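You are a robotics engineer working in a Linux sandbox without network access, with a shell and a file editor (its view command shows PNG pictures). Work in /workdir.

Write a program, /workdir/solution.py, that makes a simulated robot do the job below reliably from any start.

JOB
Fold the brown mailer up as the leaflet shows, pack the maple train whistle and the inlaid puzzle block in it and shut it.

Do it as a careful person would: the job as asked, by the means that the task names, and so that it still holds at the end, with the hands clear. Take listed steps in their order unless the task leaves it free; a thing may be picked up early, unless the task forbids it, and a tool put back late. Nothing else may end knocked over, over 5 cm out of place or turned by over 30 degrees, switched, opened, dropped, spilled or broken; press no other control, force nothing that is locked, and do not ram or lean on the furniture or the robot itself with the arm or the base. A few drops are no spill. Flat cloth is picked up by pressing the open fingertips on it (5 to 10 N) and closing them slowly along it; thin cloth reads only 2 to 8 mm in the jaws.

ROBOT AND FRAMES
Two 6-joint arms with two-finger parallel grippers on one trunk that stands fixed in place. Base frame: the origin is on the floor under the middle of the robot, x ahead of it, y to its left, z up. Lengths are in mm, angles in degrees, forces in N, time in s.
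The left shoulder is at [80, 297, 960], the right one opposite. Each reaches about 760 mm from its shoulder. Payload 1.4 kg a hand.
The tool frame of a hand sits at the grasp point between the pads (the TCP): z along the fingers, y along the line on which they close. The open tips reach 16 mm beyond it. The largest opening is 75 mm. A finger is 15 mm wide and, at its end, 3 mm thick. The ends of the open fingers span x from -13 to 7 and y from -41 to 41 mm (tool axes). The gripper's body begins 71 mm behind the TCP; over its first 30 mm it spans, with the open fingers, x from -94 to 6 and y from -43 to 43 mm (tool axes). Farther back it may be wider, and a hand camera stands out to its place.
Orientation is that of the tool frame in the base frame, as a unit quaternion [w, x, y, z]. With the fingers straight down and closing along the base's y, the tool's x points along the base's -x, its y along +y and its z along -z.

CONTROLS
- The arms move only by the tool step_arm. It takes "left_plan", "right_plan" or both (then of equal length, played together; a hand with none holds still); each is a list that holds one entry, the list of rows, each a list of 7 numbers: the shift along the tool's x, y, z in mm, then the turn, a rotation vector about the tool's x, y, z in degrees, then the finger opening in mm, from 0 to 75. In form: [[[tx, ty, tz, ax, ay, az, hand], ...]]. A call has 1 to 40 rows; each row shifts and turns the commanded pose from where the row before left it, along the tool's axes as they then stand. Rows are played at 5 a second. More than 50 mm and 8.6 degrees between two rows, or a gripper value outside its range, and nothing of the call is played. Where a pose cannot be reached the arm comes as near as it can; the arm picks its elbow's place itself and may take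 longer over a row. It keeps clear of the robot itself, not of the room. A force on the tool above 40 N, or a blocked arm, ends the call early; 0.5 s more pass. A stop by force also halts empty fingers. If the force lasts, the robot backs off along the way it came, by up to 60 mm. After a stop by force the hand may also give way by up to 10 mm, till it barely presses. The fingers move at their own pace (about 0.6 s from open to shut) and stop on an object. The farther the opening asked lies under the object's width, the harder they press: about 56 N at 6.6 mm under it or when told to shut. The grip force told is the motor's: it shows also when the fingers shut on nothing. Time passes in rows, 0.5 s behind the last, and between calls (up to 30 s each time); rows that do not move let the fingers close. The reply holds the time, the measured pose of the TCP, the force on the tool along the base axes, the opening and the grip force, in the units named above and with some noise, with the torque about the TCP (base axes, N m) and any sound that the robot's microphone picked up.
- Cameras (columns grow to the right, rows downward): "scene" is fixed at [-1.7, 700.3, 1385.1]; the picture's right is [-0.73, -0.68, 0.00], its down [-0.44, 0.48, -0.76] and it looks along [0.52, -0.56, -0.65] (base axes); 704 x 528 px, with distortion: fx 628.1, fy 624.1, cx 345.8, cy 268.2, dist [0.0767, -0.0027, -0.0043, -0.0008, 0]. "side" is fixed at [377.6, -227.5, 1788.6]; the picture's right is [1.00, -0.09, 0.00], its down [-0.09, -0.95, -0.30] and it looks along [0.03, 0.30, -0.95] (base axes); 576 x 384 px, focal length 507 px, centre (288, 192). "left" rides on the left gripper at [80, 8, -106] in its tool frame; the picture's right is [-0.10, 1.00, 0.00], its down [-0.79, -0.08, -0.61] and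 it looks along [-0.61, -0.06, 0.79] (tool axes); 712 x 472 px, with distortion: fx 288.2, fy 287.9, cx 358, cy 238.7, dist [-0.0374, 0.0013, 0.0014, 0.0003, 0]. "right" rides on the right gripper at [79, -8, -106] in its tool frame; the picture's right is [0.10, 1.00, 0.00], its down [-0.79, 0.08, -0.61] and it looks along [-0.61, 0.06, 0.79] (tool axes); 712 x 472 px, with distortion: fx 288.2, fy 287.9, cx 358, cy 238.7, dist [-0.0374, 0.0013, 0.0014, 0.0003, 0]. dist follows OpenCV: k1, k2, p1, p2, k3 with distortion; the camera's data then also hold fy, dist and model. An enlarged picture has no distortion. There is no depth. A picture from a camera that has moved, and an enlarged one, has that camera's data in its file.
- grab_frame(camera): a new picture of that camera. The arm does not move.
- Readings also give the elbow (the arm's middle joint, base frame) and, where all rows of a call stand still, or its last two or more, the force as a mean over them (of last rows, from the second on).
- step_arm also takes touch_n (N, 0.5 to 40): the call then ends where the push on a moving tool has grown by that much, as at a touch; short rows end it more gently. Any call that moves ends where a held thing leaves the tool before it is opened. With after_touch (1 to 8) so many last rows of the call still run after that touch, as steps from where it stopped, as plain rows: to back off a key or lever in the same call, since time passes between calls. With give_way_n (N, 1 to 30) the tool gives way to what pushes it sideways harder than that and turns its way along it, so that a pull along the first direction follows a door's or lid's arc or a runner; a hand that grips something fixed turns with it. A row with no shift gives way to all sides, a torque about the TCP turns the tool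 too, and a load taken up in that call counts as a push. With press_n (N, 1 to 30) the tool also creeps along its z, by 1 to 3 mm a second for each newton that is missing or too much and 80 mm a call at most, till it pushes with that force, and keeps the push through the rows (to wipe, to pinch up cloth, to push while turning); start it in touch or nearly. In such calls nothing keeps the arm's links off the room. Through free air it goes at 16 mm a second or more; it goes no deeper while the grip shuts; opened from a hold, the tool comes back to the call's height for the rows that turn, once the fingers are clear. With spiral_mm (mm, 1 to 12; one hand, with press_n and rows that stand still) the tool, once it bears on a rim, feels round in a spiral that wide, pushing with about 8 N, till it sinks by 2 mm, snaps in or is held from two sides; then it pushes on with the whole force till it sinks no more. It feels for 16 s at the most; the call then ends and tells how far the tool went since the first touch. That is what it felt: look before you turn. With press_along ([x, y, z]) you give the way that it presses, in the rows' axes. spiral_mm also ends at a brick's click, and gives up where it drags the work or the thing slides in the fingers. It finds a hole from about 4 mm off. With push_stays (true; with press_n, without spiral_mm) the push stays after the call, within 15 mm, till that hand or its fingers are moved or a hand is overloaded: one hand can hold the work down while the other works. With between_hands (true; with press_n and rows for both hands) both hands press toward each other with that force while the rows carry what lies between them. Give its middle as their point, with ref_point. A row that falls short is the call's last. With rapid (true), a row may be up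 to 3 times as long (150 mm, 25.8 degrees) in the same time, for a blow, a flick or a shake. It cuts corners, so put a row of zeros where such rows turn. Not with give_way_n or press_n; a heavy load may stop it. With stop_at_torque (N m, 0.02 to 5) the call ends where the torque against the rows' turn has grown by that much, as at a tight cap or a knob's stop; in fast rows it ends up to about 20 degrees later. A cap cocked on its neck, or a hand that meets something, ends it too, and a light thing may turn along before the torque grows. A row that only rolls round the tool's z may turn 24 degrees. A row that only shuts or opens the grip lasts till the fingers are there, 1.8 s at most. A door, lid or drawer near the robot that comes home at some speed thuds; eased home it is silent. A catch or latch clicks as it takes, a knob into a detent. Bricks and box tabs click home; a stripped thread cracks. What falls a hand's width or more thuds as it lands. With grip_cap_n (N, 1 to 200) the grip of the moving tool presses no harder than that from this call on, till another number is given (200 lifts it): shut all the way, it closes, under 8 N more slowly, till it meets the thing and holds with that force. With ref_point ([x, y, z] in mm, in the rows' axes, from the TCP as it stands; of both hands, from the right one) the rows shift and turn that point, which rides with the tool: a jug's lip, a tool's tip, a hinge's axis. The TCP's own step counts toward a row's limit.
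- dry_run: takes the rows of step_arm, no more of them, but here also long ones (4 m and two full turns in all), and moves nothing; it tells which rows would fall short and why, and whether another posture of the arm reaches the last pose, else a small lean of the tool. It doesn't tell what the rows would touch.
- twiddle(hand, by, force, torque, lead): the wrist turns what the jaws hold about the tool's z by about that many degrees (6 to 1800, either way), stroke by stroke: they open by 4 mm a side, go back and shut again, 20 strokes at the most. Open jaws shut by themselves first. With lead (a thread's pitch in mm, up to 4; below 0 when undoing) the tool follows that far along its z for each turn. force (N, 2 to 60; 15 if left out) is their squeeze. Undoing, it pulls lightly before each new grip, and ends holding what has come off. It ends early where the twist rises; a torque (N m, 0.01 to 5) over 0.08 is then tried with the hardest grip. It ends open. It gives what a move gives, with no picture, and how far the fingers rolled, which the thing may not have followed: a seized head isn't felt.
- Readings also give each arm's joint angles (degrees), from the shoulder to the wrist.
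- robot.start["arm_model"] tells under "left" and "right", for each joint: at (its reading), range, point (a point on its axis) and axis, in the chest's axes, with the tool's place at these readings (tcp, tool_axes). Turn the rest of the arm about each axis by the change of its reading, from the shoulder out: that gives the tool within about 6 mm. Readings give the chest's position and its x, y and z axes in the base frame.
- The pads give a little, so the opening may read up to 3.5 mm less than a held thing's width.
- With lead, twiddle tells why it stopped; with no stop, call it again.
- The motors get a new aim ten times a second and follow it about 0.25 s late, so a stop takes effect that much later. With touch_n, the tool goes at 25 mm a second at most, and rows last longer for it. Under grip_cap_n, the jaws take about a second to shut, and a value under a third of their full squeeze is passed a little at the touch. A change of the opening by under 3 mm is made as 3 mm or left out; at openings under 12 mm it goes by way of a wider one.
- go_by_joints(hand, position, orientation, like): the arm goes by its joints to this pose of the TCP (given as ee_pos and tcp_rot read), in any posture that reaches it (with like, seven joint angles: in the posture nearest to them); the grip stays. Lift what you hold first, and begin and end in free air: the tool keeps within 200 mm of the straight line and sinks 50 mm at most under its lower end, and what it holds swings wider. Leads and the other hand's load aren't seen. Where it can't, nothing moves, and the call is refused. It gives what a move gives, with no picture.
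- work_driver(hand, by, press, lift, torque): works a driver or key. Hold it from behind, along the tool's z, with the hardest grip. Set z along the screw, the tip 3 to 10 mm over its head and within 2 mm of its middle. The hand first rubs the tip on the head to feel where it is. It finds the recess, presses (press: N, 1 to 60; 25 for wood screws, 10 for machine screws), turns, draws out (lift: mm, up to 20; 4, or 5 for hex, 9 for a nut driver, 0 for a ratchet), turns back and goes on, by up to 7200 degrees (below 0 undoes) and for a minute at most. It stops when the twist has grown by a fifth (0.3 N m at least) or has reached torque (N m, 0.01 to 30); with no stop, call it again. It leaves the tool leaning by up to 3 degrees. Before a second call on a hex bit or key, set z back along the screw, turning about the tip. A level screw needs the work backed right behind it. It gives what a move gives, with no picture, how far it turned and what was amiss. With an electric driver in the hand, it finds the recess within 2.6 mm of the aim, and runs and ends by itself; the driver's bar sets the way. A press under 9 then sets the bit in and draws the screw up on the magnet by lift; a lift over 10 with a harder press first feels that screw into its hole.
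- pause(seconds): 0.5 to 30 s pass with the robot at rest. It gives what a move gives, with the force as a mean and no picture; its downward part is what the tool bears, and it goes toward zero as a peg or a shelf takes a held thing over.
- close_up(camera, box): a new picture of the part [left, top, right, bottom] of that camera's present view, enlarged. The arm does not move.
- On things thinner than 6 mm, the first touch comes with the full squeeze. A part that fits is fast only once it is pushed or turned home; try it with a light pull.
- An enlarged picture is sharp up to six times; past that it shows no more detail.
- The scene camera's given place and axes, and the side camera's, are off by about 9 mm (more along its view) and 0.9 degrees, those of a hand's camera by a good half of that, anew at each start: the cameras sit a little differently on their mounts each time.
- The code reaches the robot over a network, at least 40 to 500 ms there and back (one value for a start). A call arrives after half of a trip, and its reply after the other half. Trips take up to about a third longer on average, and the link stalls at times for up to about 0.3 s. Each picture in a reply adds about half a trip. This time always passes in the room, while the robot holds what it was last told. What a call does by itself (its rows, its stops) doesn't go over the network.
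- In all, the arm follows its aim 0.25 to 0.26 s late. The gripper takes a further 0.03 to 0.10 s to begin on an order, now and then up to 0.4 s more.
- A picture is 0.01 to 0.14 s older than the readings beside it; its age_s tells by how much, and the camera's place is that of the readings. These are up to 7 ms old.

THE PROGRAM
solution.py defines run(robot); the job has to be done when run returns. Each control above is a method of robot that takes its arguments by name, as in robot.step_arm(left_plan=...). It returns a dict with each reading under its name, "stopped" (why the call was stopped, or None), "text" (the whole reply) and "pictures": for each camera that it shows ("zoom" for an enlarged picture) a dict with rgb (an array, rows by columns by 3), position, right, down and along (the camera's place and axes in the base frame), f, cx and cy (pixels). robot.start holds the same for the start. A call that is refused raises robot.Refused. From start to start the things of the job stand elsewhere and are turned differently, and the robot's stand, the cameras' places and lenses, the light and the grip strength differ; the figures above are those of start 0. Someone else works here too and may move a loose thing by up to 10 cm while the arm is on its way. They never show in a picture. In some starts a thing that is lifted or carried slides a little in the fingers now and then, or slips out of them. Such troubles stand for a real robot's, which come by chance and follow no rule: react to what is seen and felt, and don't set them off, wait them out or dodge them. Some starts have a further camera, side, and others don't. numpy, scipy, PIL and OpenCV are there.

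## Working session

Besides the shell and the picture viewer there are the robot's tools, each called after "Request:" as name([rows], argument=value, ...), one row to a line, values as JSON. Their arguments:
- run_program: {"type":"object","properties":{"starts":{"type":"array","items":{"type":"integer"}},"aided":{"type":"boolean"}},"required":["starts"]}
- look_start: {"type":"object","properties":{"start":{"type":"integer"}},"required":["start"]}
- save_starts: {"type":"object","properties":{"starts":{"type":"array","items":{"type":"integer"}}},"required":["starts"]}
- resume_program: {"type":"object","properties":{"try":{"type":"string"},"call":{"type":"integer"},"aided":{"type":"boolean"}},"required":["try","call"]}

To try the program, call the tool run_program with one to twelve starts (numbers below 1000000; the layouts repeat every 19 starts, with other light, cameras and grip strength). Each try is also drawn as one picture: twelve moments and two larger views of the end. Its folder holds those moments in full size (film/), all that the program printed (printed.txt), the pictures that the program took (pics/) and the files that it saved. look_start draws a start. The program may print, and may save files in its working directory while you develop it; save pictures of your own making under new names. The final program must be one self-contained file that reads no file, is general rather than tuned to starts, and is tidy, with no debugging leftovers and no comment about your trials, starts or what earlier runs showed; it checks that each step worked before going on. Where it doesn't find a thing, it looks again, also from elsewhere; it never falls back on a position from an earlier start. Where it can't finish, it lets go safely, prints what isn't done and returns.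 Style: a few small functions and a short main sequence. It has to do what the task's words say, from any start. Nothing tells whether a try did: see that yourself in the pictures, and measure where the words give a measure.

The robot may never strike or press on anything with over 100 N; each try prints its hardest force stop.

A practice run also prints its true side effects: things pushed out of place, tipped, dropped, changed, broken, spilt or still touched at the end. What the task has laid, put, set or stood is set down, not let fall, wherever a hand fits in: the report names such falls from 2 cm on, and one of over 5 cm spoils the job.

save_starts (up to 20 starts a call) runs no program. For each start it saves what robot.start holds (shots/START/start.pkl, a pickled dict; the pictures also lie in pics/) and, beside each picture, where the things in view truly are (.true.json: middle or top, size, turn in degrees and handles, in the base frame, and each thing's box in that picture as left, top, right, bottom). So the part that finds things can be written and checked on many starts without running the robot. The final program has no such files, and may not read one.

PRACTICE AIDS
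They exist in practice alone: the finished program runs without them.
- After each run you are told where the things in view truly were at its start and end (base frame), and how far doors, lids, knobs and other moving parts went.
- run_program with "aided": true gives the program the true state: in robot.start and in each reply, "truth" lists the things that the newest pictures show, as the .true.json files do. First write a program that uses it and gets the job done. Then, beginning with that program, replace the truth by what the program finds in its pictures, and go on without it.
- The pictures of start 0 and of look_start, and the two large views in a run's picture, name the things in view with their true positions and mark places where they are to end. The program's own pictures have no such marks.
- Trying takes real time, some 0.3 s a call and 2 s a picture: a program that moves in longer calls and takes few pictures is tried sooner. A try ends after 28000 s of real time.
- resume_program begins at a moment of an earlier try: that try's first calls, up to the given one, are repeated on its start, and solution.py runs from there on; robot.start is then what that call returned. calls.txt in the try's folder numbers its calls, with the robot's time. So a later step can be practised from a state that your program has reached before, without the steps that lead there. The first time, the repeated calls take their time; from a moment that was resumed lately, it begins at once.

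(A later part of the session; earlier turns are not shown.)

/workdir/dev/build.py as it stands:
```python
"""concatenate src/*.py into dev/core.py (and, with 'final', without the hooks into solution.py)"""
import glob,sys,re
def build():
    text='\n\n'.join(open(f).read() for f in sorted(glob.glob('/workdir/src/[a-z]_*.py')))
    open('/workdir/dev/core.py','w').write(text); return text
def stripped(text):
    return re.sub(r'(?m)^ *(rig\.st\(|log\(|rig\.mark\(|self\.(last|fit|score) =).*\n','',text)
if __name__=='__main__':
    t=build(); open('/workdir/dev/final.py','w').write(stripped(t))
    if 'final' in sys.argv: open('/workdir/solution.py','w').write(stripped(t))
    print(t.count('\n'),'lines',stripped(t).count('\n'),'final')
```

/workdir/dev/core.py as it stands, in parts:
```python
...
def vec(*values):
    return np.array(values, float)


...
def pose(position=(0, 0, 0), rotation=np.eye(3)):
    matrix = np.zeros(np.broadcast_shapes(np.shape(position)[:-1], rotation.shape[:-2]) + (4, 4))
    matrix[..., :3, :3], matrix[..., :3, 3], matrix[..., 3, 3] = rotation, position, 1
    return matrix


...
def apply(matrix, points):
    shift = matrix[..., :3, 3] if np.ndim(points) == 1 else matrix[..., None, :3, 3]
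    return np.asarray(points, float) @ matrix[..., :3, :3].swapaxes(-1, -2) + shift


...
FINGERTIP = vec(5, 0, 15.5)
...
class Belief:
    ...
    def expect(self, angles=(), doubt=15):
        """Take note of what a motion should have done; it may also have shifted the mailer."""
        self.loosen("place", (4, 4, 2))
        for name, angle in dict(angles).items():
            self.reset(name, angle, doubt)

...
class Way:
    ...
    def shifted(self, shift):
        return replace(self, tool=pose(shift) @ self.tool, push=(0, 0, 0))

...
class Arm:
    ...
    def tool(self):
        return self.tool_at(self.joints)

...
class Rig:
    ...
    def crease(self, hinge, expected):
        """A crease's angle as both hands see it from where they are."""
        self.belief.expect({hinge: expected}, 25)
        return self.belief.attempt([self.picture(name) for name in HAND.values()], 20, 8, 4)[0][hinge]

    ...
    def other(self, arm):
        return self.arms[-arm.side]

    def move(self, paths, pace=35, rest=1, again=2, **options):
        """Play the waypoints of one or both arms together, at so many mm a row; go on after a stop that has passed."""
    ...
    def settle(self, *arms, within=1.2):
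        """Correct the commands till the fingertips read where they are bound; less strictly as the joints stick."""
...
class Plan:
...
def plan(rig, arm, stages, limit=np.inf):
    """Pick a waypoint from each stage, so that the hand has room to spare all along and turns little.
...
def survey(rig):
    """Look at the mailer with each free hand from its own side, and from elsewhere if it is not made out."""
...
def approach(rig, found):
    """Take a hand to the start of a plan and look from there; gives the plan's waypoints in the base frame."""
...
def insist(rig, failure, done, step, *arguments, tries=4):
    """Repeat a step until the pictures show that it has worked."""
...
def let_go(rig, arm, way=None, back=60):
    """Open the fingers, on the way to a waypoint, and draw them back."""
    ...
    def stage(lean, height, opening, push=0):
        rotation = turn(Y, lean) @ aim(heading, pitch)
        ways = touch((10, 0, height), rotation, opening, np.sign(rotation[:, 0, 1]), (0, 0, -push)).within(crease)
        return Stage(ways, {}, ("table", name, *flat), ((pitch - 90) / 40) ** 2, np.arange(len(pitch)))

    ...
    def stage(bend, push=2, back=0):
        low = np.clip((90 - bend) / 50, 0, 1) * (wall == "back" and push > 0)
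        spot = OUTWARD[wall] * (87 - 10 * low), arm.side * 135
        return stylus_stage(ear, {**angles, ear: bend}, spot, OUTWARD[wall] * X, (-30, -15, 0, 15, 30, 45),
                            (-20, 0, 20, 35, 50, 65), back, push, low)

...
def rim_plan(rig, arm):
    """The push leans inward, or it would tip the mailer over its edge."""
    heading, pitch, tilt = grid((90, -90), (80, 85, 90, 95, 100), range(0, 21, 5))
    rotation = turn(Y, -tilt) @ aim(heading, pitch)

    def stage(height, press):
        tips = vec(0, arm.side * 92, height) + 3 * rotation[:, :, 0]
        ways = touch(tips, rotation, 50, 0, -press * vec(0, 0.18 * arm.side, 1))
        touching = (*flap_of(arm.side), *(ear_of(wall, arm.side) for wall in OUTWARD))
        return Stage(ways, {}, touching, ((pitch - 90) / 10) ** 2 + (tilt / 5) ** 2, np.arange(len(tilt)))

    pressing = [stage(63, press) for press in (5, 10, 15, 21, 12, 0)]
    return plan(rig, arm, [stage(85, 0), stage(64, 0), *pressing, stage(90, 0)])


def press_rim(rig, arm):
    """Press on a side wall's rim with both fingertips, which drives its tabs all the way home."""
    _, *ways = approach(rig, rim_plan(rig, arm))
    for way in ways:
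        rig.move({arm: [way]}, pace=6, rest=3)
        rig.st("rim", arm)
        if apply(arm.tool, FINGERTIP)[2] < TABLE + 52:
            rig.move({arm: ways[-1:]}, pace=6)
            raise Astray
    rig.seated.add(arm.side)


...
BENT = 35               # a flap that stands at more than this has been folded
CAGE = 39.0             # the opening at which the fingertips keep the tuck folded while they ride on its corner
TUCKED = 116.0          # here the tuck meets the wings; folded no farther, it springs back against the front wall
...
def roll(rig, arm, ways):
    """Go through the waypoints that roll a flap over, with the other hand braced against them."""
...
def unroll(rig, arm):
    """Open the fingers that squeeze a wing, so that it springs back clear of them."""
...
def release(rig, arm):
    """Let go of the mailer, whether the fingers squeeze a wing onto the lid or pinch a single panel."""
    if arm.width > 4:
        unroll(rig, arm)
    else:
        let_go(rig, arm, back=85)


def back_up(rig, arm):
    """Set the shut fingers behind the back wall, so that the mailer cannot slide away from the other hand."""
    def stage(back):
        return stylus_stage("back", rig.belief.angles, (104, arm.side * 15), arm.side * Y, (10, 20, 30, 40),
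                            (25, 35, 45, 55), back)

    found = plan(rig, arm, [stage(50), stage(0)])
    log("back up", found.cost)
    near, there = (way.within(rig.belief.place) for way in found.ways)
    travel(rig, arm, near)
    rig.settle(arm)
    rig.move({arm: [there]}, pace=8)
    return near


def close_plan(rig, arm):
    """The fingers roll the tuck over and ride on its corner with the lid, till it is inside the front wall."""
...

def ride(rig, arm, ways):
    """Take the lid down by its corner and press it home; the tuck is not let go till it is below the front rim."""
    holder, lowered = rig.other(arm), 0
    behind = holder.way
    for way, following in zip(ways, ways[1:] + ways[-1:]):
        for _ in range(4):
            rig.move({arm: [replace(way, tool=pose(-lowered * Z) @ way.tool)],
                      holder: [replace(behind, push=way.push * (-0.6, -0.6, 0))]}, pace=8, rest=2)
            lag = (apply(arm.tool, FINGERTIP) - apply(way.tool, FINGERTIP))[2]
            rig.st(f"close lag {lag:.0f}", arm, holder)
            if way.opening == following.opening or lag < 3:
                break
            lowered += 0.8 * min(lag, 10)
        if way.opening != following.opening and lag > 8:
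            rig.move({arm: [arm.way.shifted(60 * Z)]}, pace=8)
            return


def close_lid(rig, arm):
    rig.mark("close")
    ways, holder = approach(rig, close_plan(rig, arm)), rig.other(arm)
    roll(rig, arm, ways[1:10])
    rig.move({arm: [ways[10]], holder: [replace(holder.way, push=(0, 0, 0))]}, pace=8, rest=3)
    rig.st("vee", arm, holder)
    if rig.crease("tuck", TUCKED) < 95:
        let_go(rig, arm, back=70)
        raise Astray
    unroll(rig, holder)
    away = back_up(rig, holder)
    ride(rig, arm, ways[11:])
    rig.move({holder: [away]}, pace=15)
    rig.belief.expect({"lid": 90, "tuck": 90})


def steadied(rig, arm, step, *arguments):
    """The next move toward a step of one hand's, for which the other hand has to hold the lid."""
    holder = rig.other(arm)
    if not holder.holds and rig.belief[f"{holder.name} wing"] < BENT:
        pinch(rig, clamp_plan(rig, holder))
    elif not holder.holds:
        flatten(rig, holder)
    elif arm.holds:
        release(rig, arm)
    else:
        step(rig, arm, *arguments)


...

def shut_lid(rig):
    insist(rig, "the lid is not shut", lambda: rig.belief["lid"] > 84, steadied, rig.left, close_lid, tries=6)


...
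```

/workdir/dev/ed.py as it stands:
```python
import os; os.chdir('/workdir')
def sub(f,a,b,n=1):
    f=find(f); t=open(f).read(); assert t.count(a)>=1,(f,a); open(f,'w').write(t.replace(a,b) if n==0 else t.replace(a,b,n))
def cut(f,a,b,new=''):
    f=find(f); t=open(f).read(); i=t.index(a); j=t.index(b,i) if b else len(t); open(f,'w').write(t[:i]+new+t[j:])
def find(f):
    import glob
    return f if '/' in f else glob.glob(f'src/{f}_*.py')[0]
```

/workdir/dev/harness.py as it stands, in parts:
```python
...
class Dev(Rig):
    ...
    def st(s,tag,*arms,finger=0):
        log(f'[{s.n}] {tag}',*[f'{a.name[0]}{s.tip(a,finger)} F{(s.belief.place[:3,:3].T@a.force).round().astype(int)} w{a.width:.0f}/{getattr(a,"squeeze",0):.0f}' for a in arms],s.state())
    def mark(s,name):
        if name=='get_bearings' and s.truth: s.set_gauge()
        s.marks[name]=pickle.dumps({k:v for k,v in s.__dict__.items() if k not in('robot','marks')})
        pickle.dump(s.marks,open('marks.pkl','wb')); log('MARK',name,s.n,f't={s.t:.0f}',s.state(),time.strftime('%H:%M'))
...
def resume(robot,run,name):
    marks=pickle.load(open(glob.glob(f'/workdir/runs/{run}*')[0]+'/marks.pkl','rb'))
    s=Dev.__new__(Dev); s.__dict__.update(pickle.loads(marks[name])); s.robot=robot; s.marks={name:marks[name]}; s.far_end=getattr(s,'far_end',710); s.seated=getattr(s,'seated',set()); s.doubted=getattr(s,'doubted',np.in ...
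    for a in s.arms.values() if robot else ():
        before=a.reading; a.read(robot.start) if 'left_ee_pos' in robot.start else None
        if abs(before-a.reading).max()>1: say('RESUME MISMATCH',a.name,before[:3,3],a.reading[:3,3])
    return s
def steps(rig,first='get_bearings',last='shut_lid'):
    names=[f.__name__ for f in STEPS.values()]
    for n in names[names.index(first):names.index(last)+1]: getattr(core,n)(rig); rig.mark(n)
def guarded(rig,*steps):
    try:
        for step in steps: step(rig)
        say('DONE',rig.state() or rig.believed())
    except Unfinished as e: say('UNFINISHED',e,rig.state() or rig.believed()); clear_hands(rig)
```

```bash
cd /workdir; cat src/g_walls.py
```

```text
# ---------------------------------------------------------------- lifting flat panels, moving the blank, raising walls

OUTWARD = {"front": -1, "back": 1}
EAR_LENGTH = 55.3


def ear_of(wall, side):
    return f"{HAND[side]} {wall} ear"


def pry_plan(rig, arm, name, along, width):
    """With one fingertip in a flat panel's crease and one at its edge, the hand leans over and takes the edge along."""
    panel = PANELS[name]
    crease = panel_pose(panel.parent, rig.belief.angles) @ pose(panel.hinge * (1, 1, 0) + along * X,
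                                                                axes_from(Z, np.cross(panel.axis, Z)))
    flat = [other for other in PANELS if panel_pose(other, rig.belief.angles)[2, 2] > 0.94]
    heading, pitch = grid((90, -90), range(45, 130, 5))

    def stage(lean, height, opening, push=0):
        rotation = turn(Y, lean) @ aim(heading, pitch)
        ways = touch((10, 0, height), rotation, opening, np.sign(rotation[:, 0, 1]), (0, 0, -push)).within(crease)
        return Stage(ways, {}, ("table", name, *flat), ((pitch - 90) / 40) ** 2, np.arange(len(pitch)))

    span = width + 10
    return plan(rig, arm, [stage(-3.5, 15, 75), stage(-3.5, 3, 75, 17), stage(-3.5, 3, span, 17),
                           stage(-1.5, 3, span, 18), stage(12, 3, width, 18), stage(52, 3, width - 3, 12),
                           stage(52, 15, 75), stage(20, 60, 75)])


def pry(rig, found):
    arm, (_, down, closed, levelled, begun, leaning, loose, clear) = found.arm, approach(rig, found)
    rig.move({arm: [replace(down, push=share * down.push) for share in np.linspace(0, 1, 5)]}, pace=6, rest=2)
    shutting = [closed] * 2 + [closed.toward(levelled, share) for share in np.linspace(0, 1, 10)]
    rig.move({arm: [replace(way, opening=0) for way in shutting]}, grip_cap_n=6)
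    rig.st("caught", arm)
    leans = [levelled.toward(begun, 0.4), levelled.toward(begun, 0.7), begun, leaning]
    rig.move({arm: [replace(way, opening=0) for way in leans]}, pace=12)
    rig.st("leant", arm)
    rig.move({arm: [replace(leaning, opening=75, push=(0, 0, -3)), loose, clear]}, grip_cap_n=200)


def ear_stages(rig, wall, side, folds, places=None):
    """Stages that pinch an ear's corner and carry its wall through some angles, the ear bending as suits the arm."""
    ear, angles = ear_of(wall, side), rig.belief.angles
    slant, flip, bend = grid(range(30, 111, 10), (1, -1), range(-40, 81, 5))
    x, y = (np.interp(slant, (0, 45, 90), each) for each in ((107, 99, 86), (115, 130, 142)))
    grasps = grasps_at(OUTWARD[wall] * x, side * y, -between(OUTWARD[wall] * X, side * Y, slant), flip)
    families = slant * flip
    now, first = panel_pose(ear, angles) @ grasps, panel_pose(ear, {wall: folds[0], ear: bend}) @ grasps
    around = pose(apply(now, -7 * Z) - apply(first, -7 * Z)) @ first
    lower_tip = apply(around, FINGERTIP)[:, 2] - 17 * abs(around[:, 2, 1])
    around = pose(np.clip(7 - lower_tip, 0, 9)[:, None] * around[:, :3, 1] * np.sign(around[:, 2:3, 1])) @ around
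    askew = 0.004 * ((bend - angles[ear]) ** 2 + (folds[0] - angles[wall]) ** 2)
    stages = [Stage(Way(pose(-35 * now[:, :3, 2]) @ around, 32), {}, (ear,), askew, families),
              Stage(Way(around, 32), {}, (ear,), askew, families)]
    for fold, place in zip(folds, places or [None] * len(folds)):
        least, most = np.interp(fold, (0, 90, 145), (-10, -25, -40)), np.interp(fold, (90, 120, 145), (80, 10, -10))
        stages.append(Stage(Way(panel_pose(ear, {wall: fold, ear: bend}) @ grasps, 0), {wall: fold}, (ear,),
                            1e3 * ((bend < least) | (bend > most)), families, place))
    return stages


def clear_place(rig, x, y, heading):
    """The place nearest to a wanted one where the mailer is on the table and off the leaflet and the tray."""
    points = mailer_points(on_table((0, 0, heading)), rig.belief.angles)
    x = max(x, rig.near_end - 20 - points[SAMPLE_PANEL == 0, 0].min())
    x = min(x, (rig.far_end + 0.3 * (points[:, 2] - TABLE) - points[:, 0]).min())
    while rig.tray.distance(points + (x, y, 0)).min() < 22:
        y += 5
    return vec(x, y, heading)


def is_at(rig, place):
    return (abs(rig.belief["place"] - place) < (14, 18, 6)).all()


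def is_lifted(rig, wall):
    return rig.belief[wall] + rig.belief[ear_of(wall, LEFT)] > 18


def lift_ear(rig, wall):
    ear = ear_of(wall, LEFT)
    pry(rig, min((pry_plan(rig, arm, ear, OUTWARD[wall] * 83, EAR_LENGTH) for arm in rig.arms.values()),
                 key=lambda each: each.cost))
    rig.belief.expect({ear: 24})


def drag(rig, target):
    """Slide the mailer toward a place: by its lid if that stands, else by a left ear, which has to be lifted first."""
    start = rig.belief["place"]
    stops = [start] + [clear_place(rig, *stop) for stop in np.linspace(start, target, 7)[1:]]
    places, choices = list(map(on_table, stops)), []
    if rig.belief["back"] > 60:
        choices = [(clamp_plan(rig, arm, places[1:], limit=20), None) for arm in rig.arms.values()]
    else:
        for wall in OUTWARD:
            with rig.belief.supposing({} if is_lifted(rig, wall) else {ear_of(wall, LEFT): 24}):
                stages = ear_stages(rig, wall, LEFT, [rig.belief[wall]] * len(places), places)
                choices.append((plan(rig, rig.left, stages, limit=30), wall))
    found, wall = min(choices, key=lambda each: each[0].cost - 10 * len(each[0].ways) + 18 * (each[1] == "front"))
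    if len(found.ways) < 4:
        raise Astray
    if wall and not is_lifted(rig, wall):
        return lift_ear(rig, wall)
    pinch(rig, found)
    rig.move({found.arm: list(map(Way.within, found.ways[2:], places))}, pace=12, rest=3)
    rig.belief.reset("place", stops[len(found.ways) - 3], (8, 8, 4))
    rig.st("dragged", found.arm)
    let_go(rig, found.arm, back=45 if wall else 85)
    rig.belief.expect({ear_of(wall, LEFT): 25} if wall else {})


def move_to(rig, x, y, heading):
    target = clear_place(rig, x, y, heading)
    insist(rig, "the mailer does not move to where it can be worked on", lambda: is_at(rig, target), drag, target)


def fold_by_ear(rig, wall):
    """Fold a wall by its left ear as far as the arm gets, and hold it there for the crease to set."""
    now, choices = rig.belief[wall], []
    for head_start in (0, 15, 30) if now > 12 else (0,):
        folds = np.r_[now + head_start:146:14, 153]
        found = plan(rig, rig.left, ear_stages(rig, wall, LEFT, folds), limit=25 if now < 12 and wall == "back" else 32)
        choices.append((found, folds[:max(len(found.ways) - 2, 0)]))
    found, folds = min(choices, key=lambda choice: choice[0].cost - choice[1].max(initial=0))
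    if len(folds) < 2:
        raise Astray
    arm, ways, rest = found.arm, pinch(rig, found), springs_back_to(folds[-1])
    rig.move({arm: [replace(way, push=(0, 0, -3)) for way in ways[1:]]}, pace=12)
    rig.st(f"fold {folds[-1]:.0f}", arm)
    rig.call("pause", seconds=25)
    easing = [replace(way, push=(0, 0, -1.5)) for way, fold in zip(ways, folds) if fold > rest + 22]
    rig.move({arm: easing[::-1] or ways[-1:]}, pace=12)
    let_go(rig, arm, ways[abs(folds - rest - 8).argmin()], back=45)
    rig.belief.expect({wall: rest + 5, **{ear_of(wall, side): 10 for side in HAND}})


def folding_place(rig, wall):
    """Where the left hand can follow a wall's ear all the way round; the leaflet may leave little room for the lid."""
    if wall == "front":
        return clear_place(rig, 422, 175, -19)
    x = clear_place(rig, np.clip(rig.far_end - 295, 320, 365), 230, 14)[0]
    return clear_place(rig, x, np.clip(rig.belief["place"][1], 200, 260), np.interp(x, (305, 340, 390), (5, 18, 27)))


def raise_wall(rig, wall):
    """The next step toward having a wall stand: get the mailer in place, lift the wall's left ear, or fold."""
    place = folding_place(rig, wall)
    if not is_at(rig, place):
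        drag(rig, place)
    elif not is_lifted(rig, wall):
        lift_ear(rig, wall)
    else:
        fold_by_ear(rig, wall)


def raise_walls(rig):
    insist(rig, "the back wall does not stand", lambda: rig.belief["back"] > 82, raise_wall, "back", tries=24)
    rig.mark("back")
    insist(rig, "the front wall does not stand", lambda: rig.belief["front"] > 66, raise_wall, "front", tries=20)
```

```bash
cd /workdir; awk '/MARK close 664/,0' runs/084_start5707/log.txt | cut -c1-190 | tail -52
```

```text
[683] crease tuck 116
[687] unrolled r[  38.3 -126.6  135.7] F[-2  1  0] w75/0 lid=5 tuck=106 LW=103 RW=104 | [353.  67.   3.] z741 t0
back up 1.0466784571094057
[693] close l[ 18.8   7.7 149.3] F[ 3 -2  4] w39/1 r[ 65.7 -15.7  45.8] F[-2  0  1] w0/45 lid=17 tuck=108 LW=103 RW=103 | [352.  68.   3.] z741 t0
[694] close l[ 10.2   7.6 141.5] F[ 3 -2  5] w39/1 r[ 64.9 -15.4  44.3] F[3 0 0] w0/45 lid=23 tuck=111 LW=103 RW=103 | [352.  68.   3.] z741 t0
[695] close l[  3.3   8.  133.5] F[ 1 -1  4] w39/2 r[ 64.5 -15.4  42.9] F[4 0 0] w0/45 lid=30 tuck=114 LW=103 RW=103 | [352.  68.   3.] z741 t0
[696] close l[ -4.    8.4 124.3] F[ 1 -1  4] w39/2 r[ 63.3 -15.9  43. ] F[ 0 -1  1] w0/45 lid=37 tuck=116 LW=103 RW=103 | [352.  68.   3.] z741 t0
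[697] close l[-11.2   8.6 114.1] F[-1 -1  4] w39/3 r[ 62.7 -14.9  43.2] F[ 1 -1  0] w0/45 lid=45 tuck=116 LW=103 RW=103 | [352.  68.   3.] z741 t0
[698] close l[-17.    8.3 103.8] F[-3  0  5] w39/4 r[ 62.6 -14.9  41.7] F[ 1 -1  0] w0/44 lid=52 tuck=116 LW=103 RW=103 | [352.  68.   3.] z741 t0
[699] close l[-21.3   7.3  88.9] F[-7  2  7] w40/6 r[ 62.8 -14.6  41.6] F[ 2 -1  1] w0/44 lid=63 tuck=116 LW=103 RW=103 | [352.  68.   3.] z742 t0
[700] close l[-38.4   2.7  87.5] F[-1  1  2] w50/1 r[ 63.9 -15.3  41.4] F[1 0 0] w0/45 lid=68 tuck=76 LW=103 RW=103 | [347.  66.   3.] z741 t0
[701] close l[-41.1   3.3  81.6] F[-1  1  2] w50/1 r[ 63.3 -15.9  40.6] F[ 2  1 -1] w0/44 lid=75 tuck=69 LW=103 RW=103 | [347.  66.   3.] z741 t0
[702] close l[-43.3   3.7  71.7] F[0 0 3] w50/1 r[ 63.2 -15.8  40.6] F[2 0 0] w0/44 lid=82 tuck=68 LW=103 RW=103 | [347.  66.   3.] z741 t0
[703] close l[-43.8   3.8  68.4] F[-1  1  6] w50/0 r[ 60.7 -16.8  38.7] F[0 0 0] w0/44 lid=85 tuck=60 LW=103 RW=103 | [347.  66.   3.] z741 t0
[704] close l[-44.    4.8  66. ] F[-1  0 11] w50/0 r[ 60.7 -16.8  38.7] F[0 0 0] w0/45 lid=86 tuck=54 LW=103 RW=103 | [347.  66.   3.] z741 t0
[705] close l[-45.1   4.  127.8] F[ 0  0 -2] w50/0 r[ 60.7 -16.7  38.8] F[0 0 0] w0/45 lid=51 tuck=58 LW=103 RW=103 | [337.  74.   3.] z741 t0
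[715] t=2599 seen 0.49 lid=53 tuck=58 LW=104 RW=105 | [341.  73.   3.] !! off [-4.2 -0.9  0.6] 
--- steadied left close_lid
plan steadied flatten right 10 cost 6.9
[717] glance 125/297 [-1.6 -1.2 -0.3] 
[729] roll r[  2.4 -58.5 106.7] F[ 0 -2  2] w2/58 l[-102.2  395.6  258.1] F[ 0 -2  0] w75/0 lid=52 tuck=58 LW=103 RW=172 | [345.  97.   1.] z742 t0
[734] t=2668 seen 0.49 lid=53 tuck=57 LW=104 RW=172 | [350.  97.  -0.] 
--- steadied left close_lid
MARK close 734 t=2668 lid=52 tuck=58 LW=103 RW=172 | [345.  98.   0.] z742 t0 11:57
plan steadied close_lid left 24 cost 3.4
[737] glance 59/182 [-0.3  0.4 -0.4] 
[748] roll l[-30.1   2.5 113.9] F[-6  1  1] w44/2 r[-12.2 -75.1 108.3] F[ 4  0 -1] w2/58 lid=52 tuck=116 LW=103 RW=172 | [345. 102.  -4.] z742 t1
[749] vee l[-10.1  -2.1 104.5] F[-4  2  4] w38/2 r[  0.3 -79.8 106. ] F[ 1  0 -1] w2/58 lid=53 tuck=115 LW=103 RW=172 | [359.  98.  -7.] z741 t0
[751] crease tuck 118
[755] unrolled r[ -42.5 -141.8  108.5] F[-1  1 -2] w75/0 lid=62 tuck=80 LW=103 RW=103 | [377.  99.  -1.] z741 t0
back up 0.5437617293731594
[761] close l[-8.1 -5.  96.6] F[ 1 -1  0] w38/0 r[50.4 -1.7 67.6] F[2 1 5] w0/44 lid=84 tuck=65 LW=103 RW=103 | [379.  99.  -1.] z741 t0
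[762] close l[-9.5 -4.4 93.1] F[ 2 -2 -1] w38/0 r[48.2 -2.9 67.5] F[0 0 5] w0/45 lid=84 tuck=64 LW=103 RW=103 | [379.  99.  -1.] z741 t0
[763] close l[-9.8 -4.8 91. ] F[ 2 -2  0] w38/0 r[47.  -3.1 67.5] F[0 0 5] w0/44 lid=84 tuck=64 LW=103 RW=103 | [379.  99.  -1.] z741 t0
[764] close l[-10.2  -5.6  89. ] F[ 2 -1  0] w38/0 r[46.2 -3.5 67.7] F[4 1 5] w0/45 lid=84 tuck=64 LW=103 RW=103 | [379.  99.  -1.] z741 t0
[765] close l[-10.1  -5.7  86.9] F[1 0 1] w38/0 r[44.1 -3.6 67.7] F[ 0 -1  5] w0/44 lid=84 tuck=63 LW=103 RW=103 | [379.  99.  -1.] z741 t0
[766] close l[-10.3  -6.8  85.8] F[0 0 1] w38/0 r[43.9 -3.6 67.7] F[3 1 5] w0/45 lid=85 tuck=63 LW=103 RW=103 | [379.  99.  -1.] z741 t0
[767] close l[-10.6  -6.5  83.3] F[1 0 1] w38/0 r[40.7 -5.3 68. ] F[-2 -1  5] w0/45 lid=85 tuck=63 LW=103 RW=103 | [379.  99.  -1.] z741 t0
[768] close l[-49.1   4.1  74.3] F[-3  2  0] w50/0 r[59.8 -4.7 66.7] F[-1  0  5] w0/44 lid=85 tuck=62 LW=103 RW=103 | [379.  99.  -1.] z741 t0
[769] close l[-50.6   2.8  69.9] F[-3  2  1] w50/0 r[60.2 -4.5 66.6] F[-1  0  5] w0/44 lid=85 tuck=62 LW=103 RW=103 | [379.  99.  -1.] z741 t0
[770] close l[-50.5   1.8  67.3] F[-1  0  6] w50/0 r[61.2 -4.6 65.9] F[-1  0  5] w0/44 lid=86 tuck=57 LW=103 RW=103 | [379.  99.  -1.] z741 t0
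[771] close l[-50.5   2.1  66.7] F[-2  1 10] w50/0 r[61.2 -4.5 65.7] F[-1  0  4] w0/45 lid=86 tuck=54 LW=103 RW=103 | [379.  99.  -1.] z741 t0
[772] close l[-50.7   1.7  65.5] F[-2  0 16] w50/0 r[61.4 -4.6 65.6] F[-1  0  4] w0/45 lid=86 tuck=49 LW=103 RW=103 | [379.  99.  -1.] z741 t0
[773] close l[-46.7  -0.4 119.6] F[ 1 -1 -1] w50/0 r[61.3 -4.6 65.7] F[1 1 5] w0/44 lid=86 tuck=50 LW=103 RW=103 | [379.  99.  -1.] z741 t0
[783] t=2798 seen 0.49 lid=55 tuck=56 LW=104 RW=105 | [385.  99.  -1.] 
--- steadied left close_lid
plan steadied flatten right 10 cost 12.0
[785] glance 118/286 [-0.6 -0.9 -0.3] 
[797] roll r[  0.3 -56.1 104. ] F[-1 -2  0] w2/58 l[-176.1  359.8  257.2] F[0 0 0] w75/0 lid=55 tuck=56 LW=103 RW=172 | [388. 127.  -3.] z742 t0
[802] t=2867 seen 0.49 lid=56 tuck=57 LW=104 RW=172 | [395. 124.  -4.] !! off [-3.1 -4.   0.6] 
UNFINISHED the lid is not shut lid=55 tuck=56 LW=103 RW=172 | [390. 128.  -4.] z741 t0
[804] away r[ -38.4 -154.2  124.9] F[ 1  0 -2] w32/0 lid=53 tuck=56 LW=103 RW=104 | [390. 129.  -4.] z741 t0
```

```bash
cd /workdir; cp -r src src_ctx16; cd dev; python3 - <<'EOF'
from ed import *
cut('j','def ride(rig','def steadied','''def ride(rig, arm, ways):
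    """Take the lid down by its corner and press it home; the tuck is not let go till it is below the front rim."""
    holder, lowered = rig.other(arm), 0
    behind = holder.way

    def lag_at(way):
        rig.move({arm: [replace(way, tool=pose(-lowered * Z) @ way.tool)],
                  holder: [replace(behind, push=way.push * (-0.6, -0.6, 0))]}, pace=8, rest=2)
        rig.st("close", arm, holder)
        return (apply(arm.tool, FINGERTIP) - apply(way.tool, FINGERTIP))[2]

    last = max(index for index, way in enumerate(ways) if way.opening == CAGE)
    lag = [lag_at(way) for way in ways[:last + 1]][-1]
    for _ in range(3):
        if lag > 3:
            lowered += 0.8 * min(lag, 10)
            lag = lag_at(ways[last])
    for way in ways[last + 1:] if lag < 8 else ways[-1:]:
        lag_at(way)
    rig.move({holder: [behind.shifted(-50 * behind.tool[:3, 2])]}, pace=15)
    rig.belief.expect({"lid": 90, "tuck": 90})


def close_lid(rig, arm):
    rig.mark("close")
    ways, holder = approach(rig, close_plan(rig, arm)), rig.other(arm)
    roll(rig, arm, ways[1:10])
    rig.move({arm: [ways[10]], holder: [replace(holder.way, push=(0, 0, 0))]}, pace=8, rest=3)
    rig.st("vee", arm, holder)
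    if rig.crease("tuck", TUCKED) < 95:
        let_go(rig, arm, back=70)
        raise Astray
    unroll(rig, holder)
    back_up(rig, holder)
    ride(rig, arm, ways[11:])


''')
sub('j','''    rig.move({arm: [there]}, pace=8)
    return near
''','''    rig.move({arm: [there]}, pace=8)
''')
cut('j','def shut_lid',None,'''def take_lid_down(rig):
    """A lid whose tuck has missed the front wall springs half open; with its wings inside, it needs no holding."""
    if rig.belief["lid"] < BENT:
        steadied(rig, rig.left, close_lid)
    else:
        back_up(rig, rig.right)
        ride(rig, rig.left, approach(rig, close_plan(rig, rig.left))[1:])


def shut_lid(rig):
    insist(rig, "the lid is not shut", lambda: rig.belief["lid"] > 84, take_lid_down, tries=7)
''')
sub('h','''    return plan(rig, arm, [stage(85, 0), stage(64, 0), *pressing, stage(90, 0)])''','''    return plan(rig, arm, [stage(85, 0), stage(73, 0), stage(64, 0), *pressing, stage(90, 0)])''')
sub('h','''    _, *ways = approach(rig, rim_plan(rig, arm))
    for way in ways:''','''    _, near, *ways = approach(rig, rim_plan(rig, arm))
    rig.move({arm: [near]}, pace=6)
    rig.settle(arm)
    for way in ways:''')
sub('h','vec(0, arm.side * 92, height)','vec(0, arm.side * 91, height)')
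EOF
python3 build.py; cat > /workdir/solution.py <<'EOF'
import sys; sys.path.insert(0,'/workdir/dev')
from plan import *
def run(robot):
    rig=resume(robot,'084_start5707','close'); release(rig,rig.right); survey(rig); rig.mark('ajar'); guarded(rig,lambda r:steps(r,'shut_lid','shut_lid'))
EOF
```

```text
2063 lines 2024 final
```

Request:
resume_program(try="084_start5707", call=734, aided=true)

```text
start 5707: the program ran to its end; ended at 2831 s after 53 calls; force stops 0; side effects: none; picture: runs/087_start5707/film.png
truly, at the start (base frame, mm): brown mailer middle [264.0, 111.0, 741.0], turned -87.0 degrees; maple train whistle middle [251.0, -220.0, 752.0], turned -139.0 degrees; brown mailer inside top [268.0, 112.0, 743.0], turned -87.0 degrees; inlaid puzzle block middle [305.0, -288.0, 752.0], turned -146.0 degrees; order tray middle [279.0, -255.0, 746.0], turned -142.0 degrees; brown mailer right inner wall middle [272.0, -81.0, 741.0], turned to 0.0 degrees (shut 90.0, open 0.0); brown mailer right wall top middle [271.0, -49.0, 741.0], turned to 0.0 degrees (shut 90.0, open 0.0); brown mailer right outer wall middle [269.0, -16.0, 741.0], turned to -0.0 degrees (shut 90.0, open 0.0); brown mailer front wall middle [175.0, 107.0, 741.0], turned to 0.0 degrees (shut 90.0, open 0.0); brown mailer back wall middle [352.0, 115.0, 741.0], turned to -0.0 degrees (shut 90.0, open 0.0); brown mailer right front ear middle [182.0, -13.0, 741.0], turned to -0.0 degrees (shut 90.0, open 0.0); brown mailer right back ear middle [356.0, -6.0, 741.0], turned to 0.0 degrees (shut 90.0, open 0.0); brown mailer right lid wing middle [445.0, 11.0, 741.0], turned to 0.0 degrees (shut 90.0, open 0.0); brown mailer left outer wall middle [258.0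, 239.0, 741.0], turned to -0.0 degrees (shut 90.0, open 0.0); brown mailer lid middle [439.0, 119.0, 741.0], turned to -0.0 degrees (shut 90.0, open 0.0); brown mailer left front ear middle [171.0, 228.0, 741.0], turned to -0.0 degrees (shut 90.0, open 0.0)
truly, at the end (base frame, mm): brown mailer middle [340.0, 100.0, 741.0], turned -92.0 degrees; maple train whistle middle [376.0, 93.0, 751.0], turned -88.0 degrees; brown mailer inside top [344.0, 100.0, 743.0], turned -92.0 degrees; inlaid puzzle block middle [324.0, 69.0, 751.0], turned -92.0 degrees; order tray middle [278.0, -254.0, 746.0], turned -142.0 degrees; brown mailer left wall top middle [344.0, 195.0, 800.0], turned to 91.7 degrees (shut 90.0, open 0.0); brown mailer left front ear middle [311.0, 197.0, 770.0], turned to 89.5 degrees (shut 90.0, open 0.0); brown mailer left outer wall middle [345.0, 199.0, 771.0], turned to 89.5 degrees (shut 90.0, open 0.0); brown mailer left inner wall middle [344.0, 191.0, 771.0], turned to 87.6 degrees (shut 90.0, open 0.0); brown mailer left lid wing middle [344.0, 182.0, 777.0], turned to 103.0 degrees (shut 90.0, open 0.0); brown mailer front wall middle [281.0, 103.0, 771.0], turned to 89.5 degrees (shut 90.0, open 0.0); brown mailer lid middle [341.0, 100.0, 798.0], turned to 91.5 degrees (shut 90.0, open 0.0); brown mailer tuck flap middle [284.0, 103.0, 770.0], turned to 88.1 degrees (shut 90.0, open 0.0)
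truly, parts that move: brown mailer right inner wall turns from 90 (shut) to 0 (open) degrees: 0 at the start, 0 to 89.4 on the way, 89.4 at the end; brown mailer right wall top turns from 90 (shut) to 0 (open) degrees: 0 at the start, 0 to 90.4 on the way, 89.9 at the end; brown mailer right outer wall turns from 90 (shut) to 0 (open) degrees: -0 at the start, -0 to 89.5 on the way, 89.5 at the end; brown mailer front wall turns from 90 (shut) to 0 (open) degrees: 0 at the start, 0 to 91.2 on the way, 89.5 at the end; brown mailer back wall turns from 90 (shut) to 0 (open) degrees: -0 at the start, -0 to 91.3 on the way, 90.8 at the end; brown mailer right front ear turns from 90 (shut) to 0 (open) degrees: -0 at the start, -0 to 89.5 on the way, 89.5 at the end; brown mailer right back ear turns from 90 (shut) to 0 (open) degrees: 0 at the start, 0 to 0 on the way, 0 at the end; brown mailer right lid wing turns from 90 (shut) to 0 (open) degrees: 0 at the start, 0 to 172 on the way, 103.2 at the end
DONE lid=92 tuck=88 LW=103 RW=103 | [340. 100.  -2.] z741 t0
```

```bash
cd /workdir; cut -c1-190 runs/087_start5707/log.txt
```

```text
[736] away r[ -35.6 -155.   129.5] F[ 0  0 -1] w32/0 lid=48 tuck=58 LW=103 RW=104 | [345. 100.   0.] z741 t0
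[744] t=2708 seen 0.46 lid=49 tuck=56 LW=104 RW=172 | [352.  99.  -0.] ?RW=172/104
MARK ajar 744 t=2708 lid=48 tuck=58 LW=103 RW=104 | [345. 100.   0.] z741 t0 12:56
--- take_lid_down
back up 0.5450774594024345
plan insist take_lid_down left 24 cost 3.3
[751] glance 74/195 [ 0.2  0.2 -0.3] ?RW=172/103
[755] close l[-44.3   1.5 164.3] F[-1  0  2] w52/0 r[ 61.4 -15.3  46.3] F[-3 -2  1] w0/41 lid=48 tuck=58 LW=103 RW=103 | [345. 100.   0.] z741 t0
[756] close l[-45.7   2.8 146.2] F[-1  0  2] w52/0 r[ 61.  -15.1  45.5] F[-1 -1  1] w0/42 lid=49 tuck=62 LW=103 RW=103 | [345. 100.   0.] z741 t0
[757] close l[-47.5   4.6 136.5] F[-1  0  2] w52/0 r[ 60.  -15.6  44.1] F[-1 -1  1] w0/41 lid=52 tuck=67 LW=103 RW=103 | [344. 100.   0.] z741 t0
[758] close l[-46.4   5.6 129.7] F[-1  0  1] w52/0 r[ 58.7 -15.7  44.3] F[ 1 -1  1] w0/41 lid=54 tuck=74 LW=103 RW=103 | [343. 100.  -1.] z741 t0
[759] close l[-43.5   5.8 125.9] F[-2 -1  2] w52/0 r[ 58.1 -15.8  44.1] F[ 0 -1  1] w0/42 lid=54 tuck=82 LW=103 RW=103 | [343. 100.  -1.] z741 t0
[760] close l[-38.8   5.8 123.6] F[-3  0  2] w52/0 r[ 58.1 -15.8  42.6] F[4 1 0] w0/41 lid=53 tuck=91 LW=103 RW=103 | [343. 100.  -1.] z741 t0
[761] close l[-33.6   6.  122.6] F[-4  0  3] w49/0 r[ 57.7 -16.1  42.7] F[-1 -1  0] w0/41 lid=51 tuck=101 LW=103 RW=103 | [343. 100.  -1.] z741 t0
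[762] close l[-27.8   2.6 122.3] F[-4  0  2] w46/0 r[ 58.1 -15.5  41.8] F[5 1 0] w0/41 lid=49 tuck=110 LW=103 RW=103 | [343. 100.  -1.] z742 t1
[763] close l[-24.5   3.5 119.8] F[-4  1  2] w43/0 r[ 57.6 -15.5  41.1] F[2 0 1] w0/41 lid=46 tuck=116 LW=103 RW=103 | [343. 100.  -1.] z742 t1
[764] close l[-20.7   2.8  99.3] F[-6  2  3] w38/3 r[ 59.6 -15.5  40.4] F[4 0 0] w0/41 lid=61 tuck=116 LW=103 RW=103 | [343. 100.  -1.] z745 t3
[765] close l[-21.9   3.   96.9] F[-2 -2  2] w38/3 r[ 59.4 -15.7  40.1] F[ 1 -1  0] w0/41 lid=63 tuck=116 LW=103 RW=103 | [343. 100.  -1.] z745 t3
[766] close l[-23.1   2.6  94.3] F[-2 -2  3] w38/4 r[ 59.  -15.9  40.2] F[ 0 -1  1] w0/41 lid=64 tuck=116 LW=103 RW=103 | [343. 100.  -1.] z744 t3
[767] close l[-24.    2.8  91. ] F[-2 -2  3] w38/4 r[ 59.2 -15.9  40.2] F[ 0 -1  0] w0/41 lid=66 tuck=116 LW=103 RW=103 | [344. 101.  -2.] z745 t3
[768] close l[-24.8   2.8  87.8] F[-3 -1  3] w38/4 r[ 59.1 -15.9  40.3] F[5 0 0] w0/42 lid=69 tuck=116 LW=103 RW=103 | [344. 101.  -2.] z745 t3
[769] close l[-25.3   2.7  84.4] F[-3 -1  4] w38/4 r[ 59.4 -15.9  40. ] F[ 2 -1  0] w0/41 lid=71 tuck=116 LW=103 RW=103 | [344. 101.  -2.] z745 t3
[770] close l[-26.2   2.8  81.3] F[-5  0  5] w38/5 r[ 59.5 -16.   40. ] F[5 0 0] w0/41 lid=73 tuck=116 LW=103 RW=103 | [344. 101.  -2.] z745 t3
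[771] close l[-26.    2.9  77.7] F[-5  1  5] w38/4 r[ 60.  -16.1  40.1] F[6 0 0] w0/41 lid=76 tuck=116 LW=103 RW=103 | [344. 101.  -2.] z746 t4
[772] close l[-40.6   2.3  76.8] F[0 1 1] w50/0 r[ 59.5 -18.   39.3] F[-4 -2  0] w0/41 lid=76 tuck=101 LW=103 RW=103 | [340. 100.  -2.] z741 t0
[773] close l[-43.1   2.7  69.7] F[-1  1  2] w50/0 r[ 59.5 -18.   39.4] F[-2 -1  0] w0/41 lid=84 tuck=95 LW=103 RW=103 | [340. 100.  -2.] z741 t0
[774] close l[-44.    2.2  61. ] F[ 1 -1  3] w50/0 r[ 59.8 -17.3  39.5] F[1 1 0] w0/42 lid=91 tuck=89 LW=103 RW=103 | [340. 100.  -2.] z741 t0
[775] close l[-43.7   2.3  59.3] F[0 0 7] w50/0 r[ 59.8 -17.3  39.5] F[1 0 0] w0/42 lid=91 tuck=88 LW=103 RW=103 | [340. 100.  -2.] z741 t0
[776] close l[-44.1   2.1  58.9] F[-1  0 14] w50/0 r[ 59.8 -17.3  39.5] F[0 0 0] w0/41 lid=92 tuck=88 LW=103 RW=103 | [340. 100.  -2.] z741 t0
[777] close l[-45.4   1.6 117.2] F[ 0  0 -2] w50/0 r[ 59.8 -17.1  39.4] F[2 0 0] w0/41 lid=92 tuck=88 LW=103 RW=103 | [340. 100.  -2.] z741 t0
[787] t=2830 seen 0.65 lid=92 tuck=83 LW=104 RW=172 | [346. 100.  -3.] ?RW=172/103
MARK shut_lid 787 t=2830 lid=92 tuck=88 LW=103 RW=103 | [340. 100.  -2.] z741 t0 12:57
DONE lid=92 tuck=88 LW=103 RW=103 | [340. 100.  -2.] z741 t0
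```

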